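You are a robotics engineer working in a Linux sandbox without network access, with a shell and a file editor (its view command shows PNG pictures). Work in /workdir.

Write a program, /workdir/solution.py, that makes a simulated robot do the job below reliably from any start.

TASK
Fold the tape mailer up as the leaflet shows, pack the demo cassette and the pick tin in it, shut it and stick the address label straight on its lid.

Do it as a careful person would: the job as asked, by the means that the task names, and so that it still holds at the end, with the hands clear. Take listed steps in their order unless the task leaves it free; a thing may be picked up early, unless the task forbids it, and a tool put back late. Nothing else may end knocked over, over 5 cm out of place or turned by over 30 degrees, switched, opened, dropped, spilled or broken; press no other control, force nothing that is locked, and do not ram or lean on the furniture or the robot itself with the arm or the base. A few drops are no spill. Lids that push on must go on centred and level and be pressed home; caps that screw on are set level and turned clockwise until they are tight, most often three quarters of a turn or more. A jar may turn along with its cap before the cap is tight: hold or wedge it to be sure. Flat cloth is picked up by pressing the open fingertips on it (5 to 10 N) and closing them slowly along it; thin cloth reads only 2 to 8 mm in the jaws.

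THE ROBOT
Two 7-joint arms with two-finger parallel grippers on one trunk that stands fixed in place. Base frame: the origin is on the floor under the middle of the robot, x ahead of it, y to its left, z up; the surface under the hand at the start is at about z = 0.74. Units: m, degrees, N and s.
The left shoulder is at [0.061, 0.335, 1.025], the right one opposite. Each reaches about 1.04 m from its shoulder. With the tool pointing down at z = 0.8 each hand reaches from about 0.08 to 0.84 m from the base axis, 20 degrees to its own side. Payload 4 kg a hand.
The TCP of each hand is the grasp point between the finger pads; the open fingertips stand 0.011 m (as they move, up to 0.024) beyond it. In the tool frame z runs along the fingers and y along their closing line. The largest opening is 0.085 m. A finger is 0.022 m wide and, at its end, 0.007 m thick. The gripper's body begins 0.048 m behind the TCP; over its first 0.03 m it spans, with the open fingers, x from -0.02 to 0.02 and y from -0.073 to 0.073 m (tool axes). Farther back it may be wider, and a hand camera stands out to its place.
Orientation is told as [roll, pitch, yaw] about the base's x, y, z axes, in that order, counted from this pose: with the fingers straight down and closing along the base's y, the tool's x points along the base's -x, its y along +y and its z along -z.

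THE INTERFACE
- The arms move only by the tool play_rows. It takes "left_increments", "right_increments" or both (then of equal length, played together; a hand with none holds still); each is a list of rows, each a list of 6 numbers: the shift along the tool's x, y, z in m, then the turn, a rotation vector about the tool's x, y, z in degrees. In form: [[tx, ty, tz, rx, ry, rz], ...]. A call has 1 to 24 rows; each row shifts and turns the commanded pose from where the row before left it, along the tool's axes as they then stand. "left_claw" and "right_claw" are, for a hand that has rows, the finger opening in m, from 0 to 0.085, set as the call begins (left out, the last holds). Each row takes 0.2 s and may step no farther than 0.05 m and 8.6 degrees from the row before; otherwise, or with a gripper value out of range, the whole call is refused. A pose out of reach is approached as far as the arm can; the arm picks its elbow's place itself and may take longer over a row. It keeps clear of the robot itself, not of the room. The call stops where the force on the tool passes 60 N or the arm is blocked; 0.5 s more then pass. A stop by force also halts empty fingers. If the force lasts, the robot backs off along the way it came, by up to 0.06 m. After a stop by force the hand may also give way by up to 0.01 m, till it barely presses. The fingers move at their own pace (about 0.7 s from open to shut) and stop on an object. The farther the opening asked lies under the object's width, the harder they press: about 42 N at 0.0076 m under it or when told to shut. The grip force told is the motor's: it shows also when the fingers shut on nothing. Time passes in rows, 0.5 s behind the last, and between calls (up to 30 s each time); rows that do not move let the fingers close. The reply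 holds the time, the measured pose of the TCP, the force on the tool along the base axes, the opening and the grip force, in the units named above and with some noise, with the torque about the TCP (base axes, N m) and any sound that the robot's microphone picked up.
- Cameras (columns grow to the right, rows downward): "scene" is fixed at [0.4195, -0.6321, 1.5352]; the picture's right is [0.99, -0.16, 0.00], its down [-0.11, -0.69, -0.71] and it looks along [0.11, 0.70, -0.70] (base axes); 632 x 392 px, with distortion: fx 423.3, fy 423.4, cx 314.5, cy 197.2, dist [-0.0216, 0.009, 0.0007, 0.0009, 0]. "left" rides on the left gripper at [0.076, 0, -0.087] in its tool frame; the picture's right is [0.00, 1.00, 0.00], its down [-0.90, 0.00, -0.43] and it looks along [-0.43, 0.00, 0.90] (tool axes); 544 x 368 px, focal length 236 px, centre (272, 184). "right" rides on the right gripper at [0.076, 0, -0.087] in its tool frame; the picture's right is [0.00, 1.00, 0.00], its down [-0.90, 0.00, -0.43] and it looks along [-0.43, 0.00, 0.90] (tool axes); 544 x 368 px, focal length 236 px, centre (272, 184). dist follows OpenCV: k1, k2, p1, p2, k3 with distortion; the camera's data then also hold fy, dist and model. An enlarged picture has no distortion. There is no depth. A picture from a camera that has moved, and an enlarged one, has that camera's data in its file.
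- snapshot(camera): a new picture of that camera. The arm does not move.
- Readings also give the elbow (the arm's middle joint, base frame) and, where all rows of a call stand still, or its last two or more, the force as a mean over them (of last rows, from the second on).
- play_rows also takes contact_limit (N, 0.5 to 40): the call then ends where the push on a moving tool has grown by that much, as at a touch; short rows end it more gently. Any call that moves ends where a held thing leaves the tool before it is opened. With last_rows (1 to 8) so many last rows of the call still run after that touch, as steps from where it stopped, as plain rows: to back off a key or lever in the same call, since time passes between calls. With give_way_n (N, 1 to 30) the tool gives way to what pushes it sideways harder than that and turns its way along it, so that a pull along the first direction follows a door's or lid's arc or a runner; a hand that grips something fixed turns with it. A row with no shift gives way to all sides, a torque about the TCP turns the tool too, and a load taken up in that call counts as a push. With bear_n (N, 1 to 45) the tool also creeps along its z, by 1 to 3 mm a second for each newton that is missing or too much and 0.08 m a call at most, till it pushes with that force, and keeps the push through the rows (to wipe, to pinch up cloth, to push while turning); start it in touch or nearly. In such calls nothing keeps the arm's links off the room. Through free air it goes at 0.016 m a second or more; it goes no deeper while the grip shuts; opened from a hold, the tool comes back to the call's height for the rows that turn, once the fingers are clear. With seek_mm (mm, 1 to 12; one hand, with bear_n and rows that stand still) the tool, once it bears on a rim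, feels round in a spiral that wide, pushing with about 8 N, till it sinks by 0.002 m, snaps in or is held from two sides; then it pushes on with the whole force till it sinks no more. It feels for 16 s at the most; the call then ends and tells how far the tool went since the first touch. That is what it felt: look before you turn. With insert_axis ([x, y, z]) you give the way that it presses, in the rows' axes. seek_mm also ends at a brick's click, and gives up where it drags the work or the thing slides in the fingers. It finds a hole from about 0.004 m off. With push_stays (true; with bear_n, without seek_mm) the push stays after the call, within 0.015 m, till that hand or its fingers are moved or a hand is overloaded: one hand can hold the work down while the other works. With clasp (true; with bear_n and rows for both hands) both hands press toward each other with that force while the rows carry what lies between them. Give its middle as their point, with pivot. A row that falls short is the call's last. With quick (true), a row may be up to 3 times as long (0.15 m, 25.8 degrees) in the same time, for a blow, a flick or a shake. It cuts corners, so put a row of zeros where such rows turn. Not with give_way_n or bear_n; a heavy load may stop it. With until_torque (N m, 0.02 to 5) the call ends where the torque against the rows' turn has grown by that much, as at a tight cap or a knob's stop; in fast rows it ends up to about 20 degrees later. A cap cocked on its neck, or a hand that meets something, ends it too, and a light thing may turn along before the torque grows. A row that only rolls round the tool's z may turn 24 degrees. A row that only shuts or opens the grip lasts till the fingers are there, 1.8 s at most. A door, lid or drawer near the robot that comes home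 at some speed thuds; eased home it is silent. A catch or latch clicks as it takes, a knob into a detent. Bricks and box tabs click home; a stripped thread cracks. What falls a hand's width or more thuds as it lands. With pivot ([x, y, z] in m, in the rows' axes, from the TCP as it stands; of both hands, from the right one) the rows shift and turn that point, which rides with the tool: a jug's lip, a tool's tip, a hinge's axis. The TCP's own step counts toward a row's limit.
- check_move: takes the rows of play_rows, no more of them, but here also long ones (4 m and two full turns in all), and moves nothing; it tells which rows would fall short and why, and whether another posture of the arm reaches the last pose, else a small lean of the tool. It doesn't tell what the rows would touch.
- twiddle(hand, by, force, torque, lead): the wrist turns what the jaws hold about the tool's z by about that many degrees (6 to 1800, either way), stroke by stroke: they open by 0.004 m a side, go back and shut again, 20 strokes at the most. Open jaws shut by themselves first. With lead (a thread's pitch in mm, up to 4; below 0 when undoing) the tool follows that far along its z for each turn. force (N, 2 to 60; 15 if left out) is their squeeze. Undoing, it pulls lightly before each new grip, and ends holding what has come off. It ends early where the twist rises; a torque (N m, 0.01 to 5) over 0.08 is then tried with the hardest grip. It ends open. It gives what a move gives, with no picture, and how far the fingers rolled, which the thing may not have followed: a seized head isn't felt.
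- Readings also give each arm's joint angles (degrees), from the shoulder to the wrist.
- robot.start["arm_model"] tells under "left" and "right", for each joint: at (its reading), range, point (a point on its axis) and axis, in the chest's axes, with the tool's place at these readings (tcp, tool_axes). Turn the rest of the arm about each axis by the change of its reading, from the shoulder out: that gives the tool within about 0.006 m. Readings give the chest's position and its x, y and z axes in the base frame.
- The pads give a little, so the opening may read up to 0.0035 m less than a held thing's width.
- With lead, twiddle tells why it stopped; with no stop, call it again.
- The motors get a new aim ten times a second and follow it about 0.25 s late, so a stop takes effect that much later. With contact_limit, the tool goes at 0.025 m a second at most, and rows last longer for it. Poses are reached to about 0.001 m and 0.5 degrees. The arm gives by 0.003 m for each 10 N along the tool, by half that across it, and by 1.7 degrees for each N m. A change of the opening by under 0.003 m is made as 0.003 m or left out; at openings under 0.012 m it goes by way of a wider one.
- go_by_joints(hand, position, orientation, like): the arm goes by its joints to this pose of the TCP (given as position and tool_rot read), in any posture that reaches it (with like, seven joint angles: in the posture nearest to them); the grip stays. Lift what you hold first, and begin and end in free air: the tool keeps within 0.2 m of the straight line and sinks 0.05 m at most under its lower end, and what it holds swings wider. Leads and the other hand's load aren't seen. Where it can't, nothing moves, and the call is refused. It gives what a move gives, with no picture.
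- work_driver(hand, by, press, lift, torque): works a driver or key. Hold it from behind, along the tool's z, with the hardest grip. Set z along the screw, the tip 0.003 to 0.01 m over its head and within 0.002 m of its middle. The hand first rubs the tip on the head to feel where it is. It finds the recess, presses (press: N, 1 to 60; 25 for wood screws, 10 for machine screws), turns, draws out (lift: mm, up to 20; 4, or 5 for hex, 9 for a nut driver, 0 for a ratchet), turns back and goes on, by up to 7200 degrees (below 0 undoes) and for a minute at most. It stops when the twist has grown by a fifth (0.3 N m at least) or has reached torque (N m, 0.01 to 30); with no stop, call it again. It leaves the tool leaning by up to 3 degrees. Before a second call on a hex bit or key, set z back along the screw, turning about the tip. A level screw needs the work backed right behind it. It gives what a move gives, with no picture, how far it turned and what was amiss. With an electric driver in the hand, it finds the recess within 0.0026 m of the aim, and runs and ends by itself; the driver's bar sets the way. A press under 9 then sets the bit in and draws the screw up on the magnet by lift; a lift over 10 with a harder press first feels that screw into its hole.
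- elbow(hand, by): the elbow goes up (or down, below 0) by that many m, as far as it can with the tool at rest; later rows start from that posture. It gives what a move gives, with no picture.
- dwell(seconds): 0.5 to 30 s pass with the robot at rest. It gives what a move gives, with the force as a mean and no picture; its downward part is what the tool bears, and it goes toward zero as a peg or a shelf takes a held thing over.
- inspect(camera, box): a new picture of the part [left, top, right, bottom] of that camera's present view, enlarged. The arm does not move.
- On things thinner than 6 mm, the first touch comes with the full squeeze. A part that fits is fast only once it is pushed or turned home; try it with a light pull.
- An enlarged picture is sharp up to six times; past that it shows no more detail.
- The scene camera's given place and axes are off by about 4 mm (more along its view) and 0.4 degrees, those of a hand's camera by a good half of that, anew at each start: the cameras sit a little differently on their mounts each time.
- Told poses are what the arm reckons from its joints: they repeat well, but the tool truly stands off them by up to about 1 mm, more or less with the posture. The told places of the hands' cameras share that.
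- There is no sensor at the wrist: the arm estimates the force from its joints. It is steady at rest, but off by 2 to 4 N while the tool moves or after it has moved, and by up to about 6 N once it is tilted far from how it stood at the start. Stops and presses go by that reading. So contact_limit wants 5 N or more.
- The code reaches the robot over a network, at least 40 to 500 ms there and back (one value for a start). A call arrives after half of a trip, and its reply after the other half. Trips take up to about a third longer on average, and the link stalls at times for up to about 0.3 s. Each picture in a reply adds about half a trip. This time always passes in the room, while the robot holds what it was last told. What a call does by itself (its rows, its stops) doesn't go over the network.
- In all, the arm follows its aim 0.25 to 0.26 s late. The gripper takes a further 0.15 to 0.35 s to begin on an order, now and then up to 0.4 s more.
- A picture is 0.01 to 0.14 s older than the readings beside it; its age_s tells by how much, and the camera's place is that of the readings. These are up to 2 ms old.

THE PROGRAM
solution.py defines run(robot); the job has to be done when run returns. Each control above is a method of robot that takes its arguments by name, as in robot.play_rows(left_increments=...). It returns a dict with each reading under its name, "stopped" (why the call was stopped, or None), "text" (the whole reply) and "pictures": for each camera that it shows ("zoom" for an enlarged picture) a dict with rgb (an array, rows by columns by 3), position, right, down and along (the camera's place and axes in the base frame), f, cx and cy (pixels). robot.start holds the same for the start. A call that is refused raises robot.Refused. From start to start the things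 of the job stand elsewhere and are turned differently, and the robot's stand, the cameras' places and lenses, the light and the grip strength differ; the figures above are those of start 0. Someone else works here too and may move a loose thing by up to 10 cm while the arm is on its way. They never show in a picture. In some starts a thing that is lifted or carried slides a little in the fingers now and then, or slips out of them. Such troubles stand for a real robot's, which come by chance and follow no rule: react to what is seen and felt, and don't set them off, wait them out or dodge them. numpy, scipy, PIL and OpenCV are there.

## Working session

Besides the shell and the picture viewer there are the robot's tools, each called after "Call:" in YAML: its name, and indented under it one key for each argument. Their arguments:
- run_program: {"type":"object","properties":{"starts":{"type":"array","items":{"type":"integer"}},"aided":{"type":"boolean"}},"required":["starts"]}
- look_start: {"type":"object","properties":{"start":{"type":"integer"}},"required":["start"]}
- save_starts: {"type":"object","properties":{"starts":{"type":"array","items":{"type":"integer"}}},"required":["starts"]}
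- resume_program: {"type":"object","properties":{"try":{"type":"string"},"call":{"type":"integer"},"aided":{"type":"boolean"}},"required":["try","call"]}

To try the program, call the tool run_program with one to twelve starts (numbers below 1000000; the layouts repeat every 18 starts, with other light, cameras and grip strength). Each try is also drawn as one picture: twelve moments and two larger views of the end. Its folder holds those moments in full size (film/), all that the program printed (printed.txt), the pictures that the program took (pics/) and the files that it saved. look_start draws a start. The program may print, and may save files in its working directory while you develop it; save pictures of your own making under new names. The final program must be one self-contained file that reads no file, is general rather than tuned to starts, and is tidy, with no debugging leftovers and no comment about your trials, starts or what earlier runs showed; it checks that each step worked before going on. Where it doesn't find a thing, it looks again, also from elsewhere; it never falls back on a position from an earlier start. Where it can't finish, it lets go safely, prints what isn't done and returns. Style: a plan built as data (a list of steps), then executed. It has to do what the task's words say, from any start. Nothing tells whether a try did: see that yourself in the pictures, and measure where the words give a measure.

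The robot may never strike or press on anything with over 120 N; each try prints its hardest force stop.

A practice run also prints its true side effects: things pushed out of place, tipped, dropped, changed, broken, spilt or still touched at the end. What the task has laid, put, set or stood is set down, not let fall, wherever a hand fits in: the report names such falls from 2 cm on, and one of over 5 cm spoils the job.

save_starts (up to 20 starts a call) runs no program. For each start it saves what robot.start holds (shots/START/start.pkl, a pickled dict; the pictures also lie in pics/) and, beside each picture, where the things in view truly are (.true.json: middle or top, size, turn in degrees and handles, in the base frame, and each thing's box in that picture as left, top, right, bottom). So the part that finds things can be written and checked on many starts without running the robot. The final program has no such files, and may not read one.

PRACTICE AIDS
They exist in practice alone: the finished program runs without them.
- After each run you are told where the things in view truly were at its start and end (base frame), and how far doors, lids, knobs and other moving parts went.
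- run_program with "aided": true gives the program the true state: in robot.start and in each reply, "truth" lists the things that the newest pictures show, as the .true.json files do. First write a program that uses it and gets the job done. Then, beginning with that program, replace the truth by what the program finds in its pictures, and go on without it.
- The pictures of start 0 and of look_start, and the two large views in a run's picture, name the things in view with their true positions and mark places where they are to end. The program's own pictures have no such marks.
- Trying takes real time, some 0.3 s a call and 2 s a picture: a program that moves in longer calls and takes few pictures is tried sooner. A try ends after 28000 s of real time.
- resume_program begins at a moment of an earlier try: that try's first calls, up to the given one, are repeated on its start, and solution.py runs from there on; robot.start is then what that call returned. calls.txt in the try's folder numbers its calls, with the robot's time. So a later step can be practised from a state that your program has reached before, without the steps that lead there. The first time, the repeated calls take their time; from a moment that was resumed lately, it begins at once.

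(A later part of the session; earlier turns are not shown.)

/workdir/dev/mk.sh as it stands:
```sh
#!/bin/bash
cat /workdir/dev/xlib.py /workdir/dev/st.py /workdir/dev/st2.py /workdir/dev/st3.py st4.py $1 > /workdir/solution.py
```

```bash
cd /workdir/src; cat mk.sh; cat p3_arms.py p4_room.py
```

```text
#!/bin/bash
# mk.sh [final | "PYTHON SETTINGS"]
cd /workdir/src
cat p1_base.py p2_vision.py p3_arms.py p4_room.py p5_motions.py p6_job.py > all.py
if [ "$1" = final ]; then cp all.py ../solution.py; else (cat all.py; echo; echo "RESUME=None; UPTO=99; EXTRA=None"; echo "$1"; cat dbg.py) > ../solution.py; fi
python3 -m pyflakes all.py 2>/dev/null
python3 -c "exec(open('/workdir/solution.py').read().replace('open(\'log.txt\'','open(\'/tmp/log.txt\'').replace('open(\'joints.txt','open(\'/tmp/joints.txt'))"
# ----------------------------------------------------------------------------------------- arms

def swing(a, b):
    return Rotation.from_matrix(a.axes.T @ b.axes).as_rotvec()


def between(a, b, count):
    shares = np.arange(1, count + 1)[:, None] / count
    turns = Rotation.from_rotvec(shares * swing(a, b)).as_matrix()
    return [Pose(at, a.axes @ part) for at, part in zip(a.at + shares * (b.at - a.at), turns)]


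def within_reach(hand, pose):
    """The pose, shifted level toward the shoulder or away from it if the arm cannot reach it."""
    arm = pose.backed(WRIST).at - SHOULDER[hand]
    outward = np.hypot(*arm[:2])
    limits = np.sqrt(np.maximum(np.square(REACH) - arm[2] ** 2, 0))
    return pose.shifted(arm * (1, 1, 0) * (np.clip(outward, *limits) / outward - 1))


class Hands:
    """Both hands, moved along poses that are given in `frame`."""

    def __init__(self, frame, aim):
        self.frame, self.aim = frame, dict(aim)
        self.gap = dict.fromkeys(SIDE, 0)
        self.pressing, self.gripping, self.clicked = {}, set(), False

    def rows(self, paths, step, degrees):
        """The paths cut into rows; the hands reach their poses together, and a shorter path waits at its end."""
        rows = {hand: [self.aim[hand]] for hand in paths}
        for k in range(max(map(len, paths.values()))):
            legs = {hand: (rows[hand][-1], path[min(k, len(path) - 1)]) for hand, path in paths.items()}
            needed = max(max(np.linalg.norm(b.at - a.at) / step, np.degrees(np.linalg.norm(swing(a, b))) / degrees)
                         for a, b in legs.values())
            for hand, leg in legs.items():
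                rows[hand] += between(*leg, max(1, int(np.ceil(needed - 1e-6))))
        return {hand: poses[1:] for hand, poses in rows.items()}

    def move(self, paths, gaps=None, step=30):
        gaps = gaps or {}
        self.gap.update(gaps)
        self.gripping -= set(gaps)
        for hand in paths:
            self.pressing.pop(hand, None)
        self.follow({hand: [self.frame.pose(pose) for pose in path] for hand, path in paths.items()}, gaps, step)

    def go(self, hand, *path, gap=None, step=30):
        self.move({hand: path}, None if gap is None else {hand: gap}, step)

    def here(self, hand):
        return self.frame.local(self.aim[hand])

    def jaws(self, hand, gap):
        self.go(hand, self.here(hand), gap=gap)

    def pinch(self, hand, thinnest, thickest):
        self.jaws(hand, 0)
        self.gripping.add(hand)
        self.expect_width(hand, thinnest, thickest)

    def press(self, hand, pose, depth, creep=0.0, step=8):
        """Aim under a surface and stay there. A pressing tip creeps away from the shoulder, so aim short."""
        relaxed, target = self.aim[hand], self.frame.pose(pose)
        inward = unit((SHOULDER[hand] - target.at) * (1, 1, 0))
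        pressed = target.shifted((inward * creep - Z) * depth)
        self.follow({hand: [pressed]}, {}, step)
        self.pressing[hand] = (relaxed, pressed)

    def hold(self, hand, pose, force):
        """Press with about this force, so that no push is left along the surface."""
        free = self.force(hand)
        self.press(hand, pose, force / 1.4, creep=0.4)
        relaxed, pressed = self.pressing[hand]
        excess = self.force(hand) - free - Z * force
        inward = unit((SHOULDER[hand] - pressed.at) * (1, 1, 0))
        pressed = pressed.shifted(np.clip(0.6 * excess - 0.24 * excess[2] * inward, -7, 7))
        self.follow({hand: [pressed]}, {}, 8)
        self.pressing[hand] = (relaxed, pressed)

    def bear(self, hand, pose, depth):
        """Aim under a pose, and tell how far the hand sinks below it."""
        self.go(hand, *[pose.shifted(Z * -depth)] * 2, step=10)
        return depth - self.give(hand)[2]

    def relax(self, hand):
        if hand in self.pressing:
            self.follow({hand: [self.pressing.pop(hand)[0]]}, {}, 12)

    def let_go(self, hand, back=60):
        """Take the load off, open if the jaws hold something, and back away along the fingers."""
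        self.relax(hand)
        if hand in self.gripping or self.gap[hand]:
            self.jaws(hand, min(85, round(self.width(hand)) + 22))
        self.go(hand, self.here(hand).backed(back), self.here(hand).backed(back, 30), step=40)


class Arms(Hands):
    """The real hands."""

    def __init__(self, robot):
        self.robot, self.reading = robot, robot.start
        super().__init__(BASE, {hand: self.measured(hand) for hand in SIDE})

    def measured(self, hand):
        axes = Rotation.from_euler('xyz', self.reading[f'{hand}_tool_rot'], degrees=True).as_matrix() * (-1, 1, -1)
        return Pose(np.array(self.reading[f'{hand}_position']) * 1000, axes)

    def width(self, hand):
        return self.reading[f'{hand}_finger_gap'] * 1000

    def force(self, hand):
        return np.array(self.reading[f'{hand}_force'])

    def give(self, hand):
        """How far the hand is held off its aim."""
        return (self.measured(hand).at - self.aim[hand].at) @ self.frame.axes

    def is_loaded(self, hand):
        return np.linalg.norm(self.give(hand)) > 2.1

    def expect_width(self, hand, thinnest, thickest):
        if not thinnest <= self.width(hand) <= thickest:
            raise Failed(f'the {hand} jaws read {self.width(hand):.1f} mm')

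    def take_stock(self, hands=SIDE):
        self.aim.update({hand: self.measured(hand) for hand in hands})

    def note(self, reply):
        self.reading = reply
        self.clicked |= 'click' in reply['text']
        return reply

    def wait(self, seconds):
        self.note(self.robot.dwell(seconds=seconds))

    def raise_elbow(self, hand):
        """An elbow that hangs inward is in the other arm's way."""
        ahead, elbow = self.aim[hand].backed(WRIST).at - SHOULDER[hand], np.array(self.reading[f'{hand}_elbow']) * 1000
        if (elbow - SHOULDER[hand]) @ unit(np.cross(ahead, Z)) * SIDE[hand] > 30:
            self.note(self.robot.elbow(hand=hand, by=0.15))

    def turn_shoulder_forward(self, hand):
        """An arm can stand the same way with its first joint turned half round, where it soon meets its stop."""
        if abs(self.reading[f'{hand}_joint angles'][0]) > 100:
            self.follow({hand: [self.aim[hand].shifted(Z * (TABLE_HEIGHT + 320 - self.aim[hand].at[2]))]}, {}, 45)
            first, second, third, *rest = self.reading[f'{hand}_joint angles']
            with contextlib.suppress(self.robot.Refused):
                self.note(self.robot.go_by_joints(hand=hand, position=list(self.reading[f'{hand}_position']),
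                                                  orientation=list(self.reading[f'{hand}_tool_rot']),
                                                  like=[wrap(first + 180), -second, wrap(third + 180), *rest]))
                self.take_stock()

    def follow(self, paths, gaps, step):
        rows = self.rows({hand: [within_reach(hand, pose) for pose in path] for hand, path in paths.items()}, step, 8.4)
        for first in range(0, len(next(iter(rows.values()))), 24):
            order = {f'{hand}_claw': gap / 1000 for hand, gap in gaps.items()}
            for hand, poses in rows.items():
                poses = [self.aim[hand]] + poses[first:first + 24]
                order[f'{hand}_increments'] = [[*((b.at - a.at) @ a.axes / 1000).tolist(), *np.degrees(swing(a, b)).tolist()]
                                               for a, b in zip(poses, poses[1:])]
                self.aim[hand] = poses[-1]
            reply = self.note(self.robot.play_rows(**order))
            stopped = reply['stopped'] or ''.join(re.findall('out of reach.*', reply['text'])[:1])
            if stopped:
                played = first + self.recover(stopped)
                rest = {hand: poses[played:] for hand, poses in rows.items() if poses[played:]}
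                return self.follow(rest, gaps, min(1.3 * step, 48)) if rest else None

    def recover(self, stopped):
        """Take up the hold again after a harmless stop, and tell how many rows are behind."""
        self.take_stock()
        short = re.search(r'short by ([\d.]+) m and ([\d.]+) degrees', stopped)
        if 'held thing' not in stopped and not (short and float(short[1]) < 0.02 and float(short[2]) < 8):
            raise Failed(stopped)
        for hand, (_, pressed) in self.pressing.items():
            if np.linalg.norm(self.force(hand)) > 12:
                self.aim[hand] = pressed
            self.follow({hand: [pressed]}, {}, 8)
        return int(re.search(r'row (\d+)', stopped)[1]) - (not short)


class Rehearsal(Hands):
    """Hands that only note where some motions take them, in the mailer's frame."""

    def __init__(self, motions, folds, aim):
        super().__init__(BASE, aim)
        self.moments, self.poses = [], []
        for motion in filter(callable, motions):
            motion(self, folds)
        self.card = underside(mailer_rims(BASE, folds)[0], 12)
        self.swept = underside(np.vstack([hand_cloud(gap) @ pose.axes.T + pose.at for pose, gap in self.poses]))

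    def width(self, hand):
        return self.gap[hand]

    def give(self, hand):
        return np.zeros(3)

    force = give

    def is_loaded(self, hand):
        return True

    def expect_width(self, hand, thinnest, thickest):
        self.gap[hand] = round((thinnest + thickest) / 2)

    def wait(self, seconds):
        pass

    raise_elbow = wait

    def press(self, hand, pose, *_, **__):
        super().press(hand, pose, 0)

    hold = press

    def bear(self, hand, pose, depth):
        return super().bear(hand, pose, 0)

    def follow(self, paths, gaps, step):
        rows = self.rows(paths, 35, 20)
        for poses in zip(*rows.values()):
            for hand, pose in zip(rows, poses):
                self.aim[hand] = pose
                self.poses.append((pose, self.gap[hand]))
            self.moments.append({hand: (self.aim[hand], self.gap[hand]) for hand in SIDE})

    def wrists(self, hand):
        """The wrist's places and the camera's directions."""
        poses = [moment[hand][0] for moment in self.moments]
        return np.array([pose.backed(WRIST).at for pose in poses]), np.array([pose.axes[:, 0] for pose in poses])

    def abreast(self, mailer):
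        """How far the left wrist stays to the left of the right one."""
        return ((self.wrists('left')[0] - self.wrists('right')[0]) @ mailer.axes[1]).min()

    def apart(self):
        """The least distance between the hands, as far as it is small."""
        least = 60
        for (left, left_gap), (right, right_gap) in (moment.values() for moment in self.moments):
            cloud = (hand_cloud(right_gap) @ right.axes.T + right.at - left.at) @ left.axes
            least = min(least, hand_tree(left_gap).query(cloud, distance_upper_bound=least)[0].min())
        return least


# ----------------------------------------------------------------------------------------- room

def dread(margin, scale):
    """A cost that is 1 at no margin and fades as the margin grows."""
    return np.exp(np.minimum(-margin / scale, 0)) + np.maximum(-margin / scale, 0)


def underside(cloud, cell=10):
    """The lowest points of a cloud, which are all that can meet things that stand on the table."""
    cloud = cloud[cloud[:, 2] < Room.ZS[-1]]
    return thinned(cloud[np.argsort(cloud[:, 2])], (cell, cell, np.inf))


class Room:
    """Where the table ends, and how far it is from anywhere to what stands on it."""

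    CELL = 6
    XS, YS, ZS = np.arange(0, 1200, CELL), np.arange(-810, 810, CELL), np.arange(0, 330, CELL)

    def __init__(self, views, mailer, boxes):
        """boxes: (frame of the top, size) of the tall things that were made out."""
        self.table = mailer.origin[2]
        table, seen = mean_from_above(views, looks_like_table, self.XS, self.YS, self.table)
        wooden = mean_from_above(views, looks_like_card, self.XS, self.YS, self.table)[0] > 0
        blank = self.covered([mailer.points(np.pad(panel.outline, ((0, 0), (0, 1)))) for panel in PANELS.values()])
        blank = ndimage.binary_dilation(blank, iterations=2)
        known = (seen > 0.9) & ~blank
        ahead = np.abs(self.YS) < 300
        share = (table * known)[:, ahead].sum(axis=1) / np.maximum(known[:, ahead].sum(axis=1), 1)
        rise = np.convolve(share, [1] * 6 + [-1] * 6, 'same')
        self.edge = self.XS[np.argmax(np.where((self.XS > 180) & (self.XS < mailer.origin[0]), rise, -9))] - self.CELL / 2
        taken = ndimage.binary_opening(known & (table < 0.3) & (self.XS > self.edge + 12)[:, None], iterations=1)
        taken |= ndimage.binary_dilation(taken, np.ones((5, 5))) & blank
        tall = ndimage.binary_fill_holes(np.pad(taken & ~wooden, ((0, 1), (0, 0)), constant_values=True))[:-1]
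        heights = np.maximum(2 * self.CELL * ndimage.distance_transform_edt(tall), 24 * taken)
        for top, size in boxes:
            outline = top.points(np.pad(rectangle(*size), ((0, 0), (0, 1))))
            heights = np.maximum(heights, self.covered([outline]) * (top.origin[2] - self.table + 3))
        free = heights[:, :, None] <= self.ZS
        outside, inside = ndimage.distance_transform_edt(free), ndimage.distance_transform_edt(~free)
        self.distance = np.where(free, outside - 0.5, 0.5 - inside).astype(np.float32) * self.CELL

    def covered(self, outlines):
        mask = np.zeros((len(self.XS), len(self.YS)), np.uint8)
        for outline in outlines:
            cells = (outline[:, 1::-1] - (self.YS[0], self.XS[0])) / self.CELL
            cv2.fillConvexPoly(mask, np.round(cells * 8).astype(np.int32), 1, shift=3)
        return mask

    def clearance(self, cloud, yaw, xs, ys):
        """How near a cloud comes to anything, with its frame turned by yaw and set at each of xs by ys."""
        x, y, z = (cloud @ Frame(0, 0, 0, yaw).axes.T).T
        i, j, k = (np.clip(np.round((values - grid[0]) / self.CELL), 0, len(grid) - 1).astype(int) for values, grid in
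                   ((np.add.outer(xs, x), self.XS), (np.add.outer(ys, y), self.YS), (z, self.ZS)))
        return self.distance[i[:, None], j[None], k].min(axis=2)

    def reach(self, hand, wrists, cameras, yaw, xs, ys):
        axes = Frame(0, 0, 0, yaw).axes
        origins = np.stack(np.meshgrid(xs, ys, [self.table], indexing='ij'), axis=-1)
        return reach_margin(hand, wrists @ axes.T + origins, cameras @ axes.T).min(axis=2)

    def costs(self, rehearsal, yaws, xs, ys):
        """How awkward a rehearsed motion is with the mailer at each of yaws by xs by ys."""
        hands = rehearsal.swept
        footing = np.vstack([hands[hands[:, 2] < 5], block((-85, 85), (-50, 50), [0])])
        wrists = {hand: rehearsal.wrists(hand) for hand in SIDE}
        costs = []
        for yaw in yaws:
            around = self.clearance(rehearsal.card, yaw, xs, ys)
            cost = dread(self.clearance(hands, yaw, xs, ys) - 6, 8) + dread(around - 4, 6) + 0.3 * dread(around, 50)
            cost += dread((footing @ level(-yaw)).min() + np.array(xs)[:, None] - self.edge - 6, 7)
            costs.append(cost + sum(dread(self.reach(hand, *wrists[hand], yaw, xs, ys), 14) for hand in SIDE))
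        return np.array(costs)

    def ways_out(self, points):
        """Headings that lead away from the smallest thing that these points touch, if they touch any."""
        things = ndimage.label(self.distance[:, :, 0] < 8)[0]
        cells = np.round((points[:, :2] - (self.XS[0], self.YS[0])) / self.CELL).astype(int)
        touched = things[tuple(cells.T)]
        if not touched.any():
            return []
        thing = min(set(touched) - {0}, key=lambda number: np.sum(things == number))
        away = heading(cells[touched == thing].mean(axis=0) - np.argwhere(things == thing).mean(axis=0))
        return away + np.array([0, -15, 15, -30, 30, -45, 45])

    def route(self, start, goal, card, grip):
        """Frames along which the mailer can slide from start to goal, held at the point grip."""
        ends = np.array([[start.yaw, *start.origin[:2]], [start.yaw + wrap(goal.yaw - start.yaw), *goal.origin[:2]]])
        first = ends[0].copy()

        def clearance(place):
            return self.clearance(card, place[0], place[1:2], place[2:]).item()

        ways_out = self.ways_out(start.points(card[card[:, 2] < 12]))          # a thing may rest on the card's edge
        ends[0] = max((first + np.roll(level(way), 1) * 30 for way in ways_out), key=clearance, default=first)
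        path = np.linspace(*ends, 25)
        path = np.vstack([first, path if min(map(clearance, path)) > 14 else self.way_round(ends, card, grip)])
        travel = np.cumsum(np.linalg.norm(np.diff(path, axis=0, prepend=path[:1]) * (3, 1, 1), axis=1))
        marks = np.linspace(0, travel[-1], int(travel[-1] / 18) + 2)
        return [Frame(x, y, self.table, yaw) for yaw, x, y in zip(*(np.interp(marks, travel, part) for part in path.T))]

    def way_round(self, ends, card, grip):
        grids = ends[0, 0] + np.arange(-270, 271, 6), np.arange(330, 790, 10), np.arange(-280, 340, 10)
        yaws, xs, ys = grids
        costs = []
        for yaw in yaws[:60]:
            nearest = (card @ Frame(0, 0, 0, yaw).axes[0]).min() + xs[:, None]
            reach = np.max([self.reach(hand, [grip + Z * 333], level(-yaw), yaw, xs, ys) for hand in SIDE], axis=0)
            costs.append(1 + 40 * dread(self.clearance(card, yaw, xs, ys) - 4, 6) + np.maximum(self.edge - nearest, 0) / 60
                         + 20 * (dread(xs[:, None] - self.edge - 30, 12) + dread(nearest - 170, 12) + dread(reach, 10)))
        costs = np.array(costs)[np.arange(len(yaws)) % 60]
        nodes = np.arange(costs.size).reshape(costs.shape)
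        links = []
        for step in list(itertools.product((-1, 0, 1), repeat=3))[14:]:
            a, b = (tuple(slice(max(0, -s * d), n - max(0, s * d)) for d, n in zip(step, costs.shape)) for s in (1, -1))
            links.append([((costs[a] + costs[b]) * np.linalg.norm(np.multiply(step, (15, 10, 10)))), nodes[a], nodes[b]])
        weights, a, b = (np.concatenate([part.ravel() for part in parts]) for parts in zip(*links))

        def node(place):
            return nodes[tuple(np.abs(grid - value).argmin() for grid, value in zip(grids, place))]

        lengths, before = sparse.csgraph.dijkstra(sparse.csr_matrix((weights, (a, b)), (costs.size,) * 2), directed=False,
                                                  indices=node(ends[0]), return_predecessors=True)
        goal = min((ends[1] + (turns, 0, 0) for turns in (-360, 0, 360) if yaws[0] <= ends[1, 0] + turns <= yaws[-1]),
                   key=lambda place: lengths[node(place)])
        chain = [node(goal)]
        while before[chain[-1]] >= 0:
            chain.append(before[chain[-1]])
        path = np.column_stack([grid[index] for grid, index in zip(grids, np.unravel_index(chain[::-1], costs.shape))])
        return np.vstack([ends[0], ndimage.gaussian_filter1d(path, 1.2, axis=0, mode='nearest')[1:-1], goal])
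```

```bash
cd /workdir/src; cat p5_motions.py
```

```text
# -------------------------------------------------------------------------------------- motions
# A motion takes the hands and the mailer's folds. Card springs back, so each fold is taken well
# past its place and held there for a moment.

GLANCE = 'look where the held mailer is'
FRONT = -Y
LID_TOP = 56.0


def lookout(hand, back=10):
    s = SIDE[hand]
    return tip_at((150 * s, back, 200), lean(28 * s), FRONT)


class Flap(namedtuple('Flap', 'hinge out length camera')):
    """A panel that is turned up about a hinge on the table; r runs outward from the hinge."""

    def place(self, r, z):
        return self.hinge + self.out * r + Z * z

    def pad(self, r, z):
        """The open jaws, with the pad of the outer finger here."""
        return tip_at(self.place(r, z), tilted(self.out, 10), self.camera, 30, self.out)

    def tip(self, r, z, tilt=15):
        return tip_at(self.place(r, z), tilted(self.out, tilt), self.camera)

    def behind(self, r, angle):
        """The shut fingertips behind the panel when it stands at this angle."""
        if angle < 100:
            return self.tip(r * cos(angle) + 12, r * sin(angle), np.interp(angle, [50, 90], [18, 12]))
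        return tip_against(self.place(r * cos(angle), CARD / 2 + r * sin(angle)), self.out * sin(angle) - Z * cos(angle),
                           tilted(self.out, 12), self.camera)


def front_flap(x, camera):
    return Flap(np.array([x, -49, 0]), -Y, 55.3, camera)


def tuck_flap(hand):
    return Flap(np.array([12 * SIDE[hand], 198.6, 0]), Y, 49, SIDE[hand] * X)


def hover(arms, folds, hand, flap):
    arms.go(hand, flap.pad(flap.length + 7, 130), gap=30, step=45)


def hold_down(arms, folds, hand, spot, up, camera=FRONT, height=110, force=20):
    """Press the card on the table with the shut fingertips."""
    on = tip_on(np.array([*spot, CARD]), Z, up, camera)
    arms.go(hand, on.shifted(Z * height), on.shifted(Z * 8), gap=0, step=45)
    arms.hold(hand, on, force)


def hold_side(arms, folds, hand, height=110):
    hold_down(arms, folds, hand, (115 * SIDE[hand], -24), lean(45 * SIDE[hand]), height=height)


def tip_up(arms, hand, flap, push):
    """Push a pad against a flat panel's edge and lift it by friction, part of the way. Tells whether it came along."""
    length = flap.length
    arms.go(hand, flap.pad(length + 8, 9))
    arms.go(hand, flap.pad(length + 7, -2), step=6)
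    flap = flap._replace(hinge=flap.hinge + Z * np.clip(arms.give(hand)[2] - 3.5, -2, 1))
    arms.go(hand, flap.pad(length + 7, -0.5), flap.pad(length - 5, -0.5), step=4)
    flap = flap._replace(hinge=flap.hinge + flap.out * np.clip(arms.give(hand) @ flap.out - 3.4, -3, 3))
    arms.go(hand, *[flap.pad((length - push + less) * cos(angle), (length - push + less) * sin(angle) + min(angle / 10, 2) - 0.5)
                    for angle, less in ((2, 0), (6, 0), (10, 0), (15, 0), (21, 0), (28, 1), (35, 2), (43, 3))])
    came = arms.is_loaded(hand)
    arms.go(hand, flap.pad(length * cos(43) + 6, length * sin(43) + 3), flap.pad(length + 8, length * sin(43)))
    return came


def pry(arms, hand, flap, lifted, push=10.5):
    """Stand a flat panel up between the open jaws: tip it up, so that a finger gets under its edge."""
    length = flap.length
    arms.go(hand, flap.pad(length + 8, 110), flap.pad(length + 8, 39), gap=30, step=45)
    if lifted < 10 and not any(tip_up(arms, hand, flap, push + more) for more in (0, 1.5, 2.5)):
        raise Failed('the edge of the card did not come up')
    arms.go(hand, flap.pad(length + 8, 4),
            *[flap.pad(length * cos(angle) - depth * sin(10) - np.interp(angle, [26, 55], [2, 0]),
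                       CARD / 2 + length * sin(angle) - depth * cos(10))
              for angle, depth in ((16, 11), (26, 10), (36, 9), (46, 8), (55, 8), (64, 10), (72, 15), (82, 24))])


def pry_front_wall(arms, folds, hand, flap):
    pry(arms, hand, flap, folds['front'])
    arms.go(hand, flap.pad(63, 64), flap.pad(63, 130))


def crease_front_wall(arms, folds, hand, flap):
    arms.go(hand, flap.tip(72, 130), flap.tip(72, 64), flap.tip(72, 13), gap=0)
    path = [flap.behind(45, angle) for angle in (30, 45, 60, 75, 90, 102, 116, 130, 142, 153)]
    arms.go(hand, *path)
    arms.wait(4)
    arms.go(hand, *path[-3:4:-1], flap.tip(16, 62), flap.tip(30, 130))


def lift_back_wall(arms, folds, hand):
    """Pry the tuck flap up as a handle and draw the lid and the back wall up by it."""
    holder, flap = OTHER[hand], tuck_flap(hand)

    def holding(angle):
        slope = 80 + 0.3 * max(0, angle - 60)
        reach = 150.3 * np.array([0, cos(angle), sin(angle)]) + 25 * np.array([0, cos(slope), sin(slope)])
        return tip_at(reach + (flap.hinge[0], 49, CARD / 2), tilted(Y, 90 - slope), flap.camera)

    pry(arms, hand, flap, folds['tuck'])
    arms.go(hand, holding(0))
    arms.pinch(hand, 1, 4.5)
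    arms.relax(holder)
    arms.go(holder, arms.here(holder).shifted(Z * 30), step=45)
    hold_side(arms, folds, holder, height=38)
    arms.go(hand, *map(holding, (4, 8, 14, 22, 30, 40, 50, 60, 70, 80, 90, 75, 60)))
    arms.go(hand, holding(60), holding(60), holding(60).backed(50), gap=40)


def crease_back_wall(arms, folds, hand):
    wall = Flap(49 * Y, Y, 198.6, SIDE[hand] * X)
    arms.go(hand, wall.tip(150, 205, 12), wall.tip(195, 150, 14), wall.tip(185, 70, 18), wall.tip(155, 50, 20), gap=0, step=40)
    path = [wall.behind(138, angle) for angle in (28, 40, 52, 64, 78, 90, 100, 110, 118)]
    path += [wall.behind(r, angle) for r, angle in ((120, 124), (95, 128), (70, 130), (46, 132), (46, 144), (46, 158))]
    arms.go(hand, *path)
    arms.wait(4)
    above = wall.tip(55, 230, 12)
    arms.go(hand, *path[-2:4:-1], wall.tip(45, 140, 12), above, above.shifted(SIDE[hand] * X * 130))


def fold_ear(arms, folds, hand, wall):
    """Sweep an ear in with the fingertips, low down, so that its wall stays up."""
    s, q = SIDE[hand], 1 if wall == 'back' else -1
    if folds[f'{hand} {wall} ear'] > 70:
        return

    def behind(angle, slope, r=31):
        along, inward = np.array([0, q * cos(slope), sin(slope)]), np.array([0, -q * sin(slope), cos(slope)])
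        point = (80 * s, 49 * q, CARD / 2) + along * 13 + (s * X * cos(angle) + inward * sin(angle)) * r
        return tip_against(point, s * X * sin(angle) - inward * cos(angle), lean(48 * s, -8) if q > 0 else lean(42 * s), FRONT)

    start, end = behind(-30, 86, 36), behind(60, 84)
    arms.go(hand, start.backed(60, 50), start.backed(50), start, gap=0, step=40)
    path = [behind(*place) for place in ((-10, 87, 36), (10, 90, 35), (30, 90, 33), (50, 90), (70, 89), (90, 88),
                                         (110, 86), (130, 84), (143, 82), (153, 80))]
    arms.go(hand, *path)
    arms.wait(4)
    arms.go(hand, path[6], path[5], end, end.backed(50), end.backed(60, 50))


def square_walls(arms, folds, hand):
    """Nudge the front and the back wall upright again, so that the ears lie under the side's top."""
    s = SIDE[hand]
    if folds[f'{OTHER[hand]} outer wall'] > 75:
        return
    places = [(120, -20, 90, 0), (110, -95, 80, 0), (62, -95, 42, 0), (62, -58, 42, 0), (62, -95, 44, 0), (110, -95, 80, 0),
              (150, 0, 100, -10), (150, 115, 90, -10), (95, 115, 85, -10), (95, 57, 92, -5), (95, 95, 95, -10), (160, 95, 100, -10)]
    arms.go(hand, *[tip_at((s * x, y, z), lean(42 * s, forward), FRONT) for x, y, z, forward in places], gap=0)


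def roll_side(arms, folds, hand):
    """Raise a side by its inner wall and roll it over the ears, till it stands between the jaws."""
    s = SIDE[hand]
    out = s * X

    def holding(angle, slope, r=35):
        point = (s * (83.5 + 61 * cos(angle) + r * cos(slope)), -24, CARD / 2 + 60 * sin(angle) + r * sin(slope))
        return tip_at(point, tilted(out, 90 - slope), FRONT)

    def inner_pad(x, z, tilt):
        return tip_at((s * x, -2, z), tilted(out, tilt), FRONT, 45, -out)

    def outer_pad(z, tilt, gap=45):
        return tip_at((85 * s, 0, z), lean(s * tilt, (tilt - 45) / 4.5), FRONT, gap, out)

    raised = folds[f'{hand} outer wall']
    if raised < 10:
        pry(arms, hand, Flap(np.array([143 * s, -24, 0]), out, 55, FRONT),
            folds[f'{hand} wall top'] + folds[f'{hand} inner wall'], push=8.5)
        arms.go(hand, holding(1, 80))
        arms.pinch(hand, 1, 4.5)
        r = 35 - arms.bear(hand, holding(0, 93), 17)       # so that the inner wall's own crease takes the bend
        arms.go(hand, *[holding(angle, 96, r) for angle in range(0, 81, 10)])
        arms.go(hand, holding(70, 93), holding(58, 87), holding(48, 78), holding(45, 75).backed(40), gap=45)
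    if raised > 80:
        return arms.go(hand, outer_pad(130, 10, 40), outer_pad(70, 10, 40).shifted(out * 10), outer_pad(30, 10, 40).shifted(out * 10), gap=40)
    way_in = [(195, 115, 15), (195, 38, 18), (170, 48, 22)] if 10 <= raised < 32 else [(176, 115, 15), (172, 60, 22)]
    arms.go(hand, *[inner_pad(*place) for place in way_in], gap=45)
    arms.go(hand, *[inner_pad(*place) for place in ((150, 62, 27), (125, 69, 35), (100, 75, 42), (78, 74, 45), (60, 69, 45), (50, 63, 45))])
    arms.go(hand, outer_pad(25, 45), outer_pad(21, 35), outer_pad(19, 24))
    arms.go(hand, *[outer_pad(21, 10, 26)] * 2, gap=26)
    if arms.give(hand)[2] > 6:
        raise Failed('a finger is on top of the side')


def click_side(arms, folds, hand):
    """Squeeze a rolled side while the other hand presses on its top, till its tab clicks into the base."""
    s, presser = SIDE[hand], OTHER[hand]

    def astride(x):
        return tip_at((s * x, -19, 37), lean(0, -31), FRONT)

    def on_top(x, z, forward=13):
        return tip_on(np.array([s * x, 13, z]), Z, lean(-48 * s, -forward), FRONT)

    def work(*strokes):
        for gap, rows in strokes:
            if not arms.clicked:
                arms.go(hand, *[astride(79.5 if gap < 10 else 78)] * rows, gap=gap)

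    arms.go(hand, tip_at((72 * s, -4, 28), lean(0, -12), FRONT), astride(71), gap=28)
    arms.go(hand, *[astride(76)] * 3, gap=15)
    if presser in arms.gripping:
        arms.let_go(presser, 50)
        arms.go(presser, tip_on(np.array([-40 * s, 0, 100]), Z, lean(-30 * s, -20), FRONT), on_top(-10, 85, 20), gap=0, step=40)
    else:
        arms.relax(presser)
        arms.go(presser, on_top(-10, 50, 15), step=40)
    arms.go(presser, on_top(40, 76, 17), on_top(84, 72), step=40)
    for x, force in ((84, 26), (84, 32), (85.5, 36), (84, 38), (85, 38)):
        arms.go(presser, on_top(x, 66))
        arms.hold(presser, on_top(x, 58), force)
        missed = not arms.is_loaded(presser)
        work((14, 6), (5, 3))
        if arms.width(hand) < 11.5:          # the tab is over its slot; if not, it gets there once the press ends
            work((14, 6), (22, 10), (5, 3))
        arms.relax(presser)
        if arms.clicked or missed:
            break
    arms.go(presser, on_top(x, 68), on_top(60, 70, 17), on_top(0, 80, 24), on_top(-80, 100, 24))
    arms.go(hand, *[astride(80)] * 7, astride(80).backed(70), gap=30 if arms.clicked else 85)


Grip = namedtuple('Grip', 'hand way_in gap widths')


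def front_wall_grips(folds):
    """Upright, or leaning along the wall for a longer reach."""
    y, grips = -49 - 35 * cos(folds['front']), []
    for hand, s, (along, inward, low) in itertools.product(SIDE, (1, -1), ((0, 0, 26), (30, 8, 33))):
        places = ((y - 25, 150), (y - 25, low + 44), (y - 3, low + 40), (y + 2, low), (-49 + low * sin(inward), low))
        way_in = [tip_at((24 * s + (z - low) * sin(along * s), y, z), lean(along * s, inward), -s * X) for y, z in places]
        grips.append(Grip(hand, way_in, 35, (1, 4.5)))
    return grips


def side_wall_grip(hand, forward=16):
    astride = tip_at((80.4 * SIDE[hand], -14, 33), lean(0, -forward), FRONT)
    return Grip(hand, [astride.backed(90), astride.backed(35), astride], 32, (7.5, 13))


def take(arms, grip):
    arms.go(grip.hand, *grip.way_in, gap=grip.gap, step=40)
    arms.pinch(grip.hand, *grip.widths)


def seat_side(arms, folds, hand, forward=16):
    """Each pinch draws a side's tab a little out of its slot, so press it home before the side is held."""
    on = tip_on(np.array([79.5 * SIDE[hand], -14, 56]), Z, lean(0, -forward), FRONT)
    arms.go(hand, on.backed(70), on.shifted(Z * 8), gap=0, step=40)
    arms.press(hand, on, 11, creep=0.35, step=6)
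    arms.relax(hand)
    arms.go(hand, on.backed(70), gap=32)


def hold_side_wall(arms, folds, hand, forward=16):
    seat_side(arms, folds, hand, forward)
    take(arms, side_wall_grip(hand, forward))
    arms.raise_elbow(hand)
    arms.press(hand, arms.here(hand), 6, step=5)


def lay_cassette(arms, folds, hand, camera):
    """The fingers do not fit beside a flat cassette: stand it against the back wall and lower it on one pad."""
    def holding(tilt, forward=0, rise=0):
        point = (0, 46 - 8.5 * cos(tilt) - 57 * sin(tilt) - forward, CARD + 8.5 * sin(tilt) + 57 * cos(tilt) + rise)
        return tip_at(point, tilted(FRONT, tilt), camera, 17)

    def propping(slope, depth, tilt):
        point = (0, 43.5 - 17 * sin(slope) - 70 * cos(slope) + depth * sin(tilt), CARD + 70 * sin(slope) - depth * cos(tilt))
        return tip_at(point, tilted(FRONT, tilt), camera, 40, FRONT)

    above = holding(10, 85, 120)
    arms.go(hand, above.shifted(SIDE[hand] * X * 170), above, holding(26, 25, 75), step=35)
    arms.expect_width(hand, 14, 20)
    arms.go(hand, holding(26, 14, 35), holding(26, 3, 10))
    arms.go(hand, holding(26), step=8)
    arms.jaws(hand, 40)
    arms.go(hand, *[propping(*place) for place in ((52, 12, 24), (42, 11, 21), (34, 10, 18), (27, 9, 16), (27, -12, 16))], step=8)
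    arms.go(hand, propping(27, -100, 16), step=40)


def lay_tin(arms, folds, hand):
    """Set the tin on the cassette."""
    width = 58 if arms.width(hand) > 49 else 40

    def holding(y, z):
        return tip_at((0, y, z), lean(0, -12), FRONT, width)

    arms.go(hand, holding(-50, 150).shifted(SIDE[hand] * X * 170), holding(-40, 110), step=35)
    arms.expect_width(hand, width - 4, width + 3)
    arms.go(hand, holding(-10, 70), holding(2, 34))
    arms.go(hand, holding(2, 25.5), step=6)
    arms.jaws(hand, width + 12)
    arms.go(hand, holding(-8, 70), holding(-40, 130), step=40)


def fold_wing(arms, folds, hand):
    s = SIDE[hand]

    def behind(angle):
        point = np.array([s * (72.5 + 33 * cos(angle)), 50.3 - 33 * sin(angle), 93])
        return tip_against(point, np.array([s * sin(angle), cos(angle), 0]), lean(45 * s, -np.interp(angle, [60, 130], [0, 16])), FRONT)

    arms.go(hand, behind(-18).backed(60, 60), behind(-18).backed(50), behind(-18), gap=0, step=40)
    arms.go(hand, *map(behind, (-5, 8, 20, 35, 50, 70, 90, 110, 130, 150)))
    arms.wait(3)
    arms.go(hand, *map(behind, (125, 100, 75)), behind(70).backed(50), behind(70).backed(60, 50))


def hold_corner(arms, folds, hand):
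    """Hold the tray by the outer corner of a side wall, clear of the lid."""
    out = SIDE[hand] * X
    on = tip_at(out * 81.5 + Z * 55.5, tilted(out, 55), FRONT, 30, -out)
    arms.go(hand, on.backed(50, 30), on.shifted(Z * 8), gap=30, step=45)
    arms.press(hand, on, 11, creep=0.35, step=6)


def on_lid(x, closed, r):
    """The point r up the lid, and its outer normal, when it has closed by this angle."""
    return np.array([x, 48.4 - r * sin(closed), 56.6 + r * cos(closed)]), np.array([0, cos(closed), sin(closed)])


def on_tuck(x, closed, angle, r):
    slope = closed + angle
    return on_lid(x, closed, 95)[0] + r * np.array([0, -sin(slope), cos(slope)]), np.array([0, cos(slope), sin(slope)])


def fold_tuck(arms, folds, hand):
    """Bend the tuck flap down by its edge; a push on its face would fold the lid instead."""
    x, closed = 10 * SIDE[hand], folds['back'] + folds['lid'] - 90

    def on_edge(angle, closed=-1, rise=0):
        return tip_at(on_tuck(x, closed, angle - closed, 48.6)[0] + Z * (rise - 1), Z, FRONT)

    start = closed + folds['tuck']
    arms.go(hand, on_edge(start, closed, 45), on_edge(start, closed, 9), gap=0, step=40)
    arms.go(hand, on_edge(start, closed), *[on_edge(angle, np.interp(angle, [start, 90], [closed, -1]))
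                                            for angle in np.linspace(start + 6, 90, 6)], step=8)
    arms.go(hand, *[tip_against(*on_tuck(x, -1, angle, 40), Z, FRONT) for angle in (103, 118)], step=8)
    arms.wait(2)
    arms.go(hand, on_edge(90), on_edge(60), tip_at((x, 10, 225), Z, FRONT), step=20)


def close_lid(arms, folds, hand):
    """With one finger before the tuck flap and one behind the lid, bring the flap down inside the front wall."""
    s = SIDE[hand]
    x, camera = -15 * s, s * X

    def before_tuck(closed, angle, r, tilt, gap=40):
        return tip_against(*on_tuck(x, closed, angle, r), tilted(FRONT, tilt), camera, gap, FRONT)

    def round_both(closed, gap, angle=116, r=35):
        (point, normal), (corner, outward) = on_tuck(x, closed, angle, r), on_lid(x, closed, 95)
        pad = point + normal * CARD / 2 - corner
        tilt = next(tilt for tilt in np.arange(-45, 50, 0.5) if (pad + gap * np.array([0, cos(tilt), sin(tilt)])) @ outward > CARD / 2)
        return before_tuck(closed, angle, r, tilt, gap)

    def behind_lid(closed, r, tilt):
        return tip_against(*on_lid(x, closed, r), tilted(FRONT, tilt), camera, 58, Y)

    start = before_tuck(0, 52, 39, -22)
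    arms.go(hand, start.shifted(Z * 45), start, gap=40, step=40)
    arms.go(hand, before_tuck(1, 70, 39, -26), before_tuck(2, 86, 38, -30), before_tuck(2, 100, 37, -33),
            *[round_both(closed, 40) for closed in (2, 10, 19, 28)], step=15)
    arms.go(hand, *[round_both(closed, 49) for closed in (31, 38, 45)], gap=49, step=15)
    arms.go(hand, round_both(48, 58), round_both(55, 58, 116, 34), round_both(62, 58, 114, 33), round_both(68, 58, 111, 31),
            gap=58, step=12)
    arms.go(hand, behind_lid(70, 49, 0), behind_lid(74, 59, -10), behind_lid(81, 67, -14), behind_lid(93, 71, -14), step=15)
    arms.go(hand, behind_lid(92, 71, -14).shifted(Z * 40), step=15)


def press_lid(arms, folds, hand):
    """Press the lid down at its front."""
    on = tip_at((0, -34, LID_TOP), Z, SIDE[hand] * X)
    arms.go(hand, on.shifted(Z * 30), on.shifted(Z * 12), gap=0)
    arms.press(hand, on, 6, creep=0.35, step=6)
    arms.relax(hand)
    arms.go(hand, on.shifted(Z * 70))


LABEL_CORNER = np.array([28, -19, 0])
LABEL_PLACE = Frame(20, 0, LID_TOP, 180)       # as the leaflet shows it


def label_grip(azimuth):
    """The level hand at the label's free corner, in the label's frame."""
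    return tip_at(LABEL_CORNER, level(azimuth), level(azimuth + 90))


def tipped(grip, pitch, roll, rise=0, pivot=LABEL_CORNER):
    """The hand when it has pitched the label about its short side and rolled it about its long one."""
    tip = turn(-Y, pitch) @ turn(-X, roll)
    return Pose(pivot + tip @ (grip.at - pivot) + Z * rise, tip @ grip.axes)


def peel_label(arms, hand, grip):
    """Pinch the corner that stands off the feeder and peel the label up."""
    arms.go(hand, tip_at((60, -80, 60), tilted((1, -0.5, 0), 60), np.array([0.3, 1, 1])),
            tipped(grip, 12, 10, 40).backed(30), tipped(grip, 4, 10).backed(30), gap=20, step=40)
    arms.go(hand, tipped(grip, 4, 10), step=10)
    arms.pinch(hand, 0, 2)
    arms.go(hand, tipped(grip, 4, 18, 8), tipped(grip, 4, 22, 20), tipped(grip, 4, 15, 40), step=4)
    arms.go(hand, tipped(grip, 10, 0, 65), step=25)


def lay_label(arms, folds, hand, grip):
    """Set the label's far end on the lid, pin it there with the other hand and draw the fingers out from under it."""
    pin = OTHER[hand]

    def laying(rise):
        return LABEL_PLACE.pose(tipped(grip, 26, 0, rise, pivot=-40 * X))

    def pinning(rise):
        return tip_on(np.array([47, 0, LID_TOP + rise]), Z, lean(25), FRONT)

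    arms.go(hand, laying(50), laying(15), step=25)
    arms.go(hand, laying(-1), step=4)
    arms.go(pin, pinning(40), pinning(10), gap=0)
    arms.go(pin, pinning(-3), step=3)
    arms.jaws(hand, 14)
    arms.go(hand, laying(-1).backed(30), step=4)
    arms.go(hand, laying(60).backed(100))
    arms.go(pin, pinning(30), step=10)


def press_label(arms, folds, hand):
    """Dab the label down all over; a wipe would drag the box."""
    dabs = [tip_on(LABEL_PLACE.points([x, y, rise]), Z, lean(8 * SIDE[hand]), FRONT)
            for x in (-28, 0, 28) for y in (0, -17, 17) for rise in (6, -3, -3, 6)]
    arms.go(hand, dabs[0].shifted(Z * 25), gap=0)
    arms.go(hand, *dabs, step=10)
```

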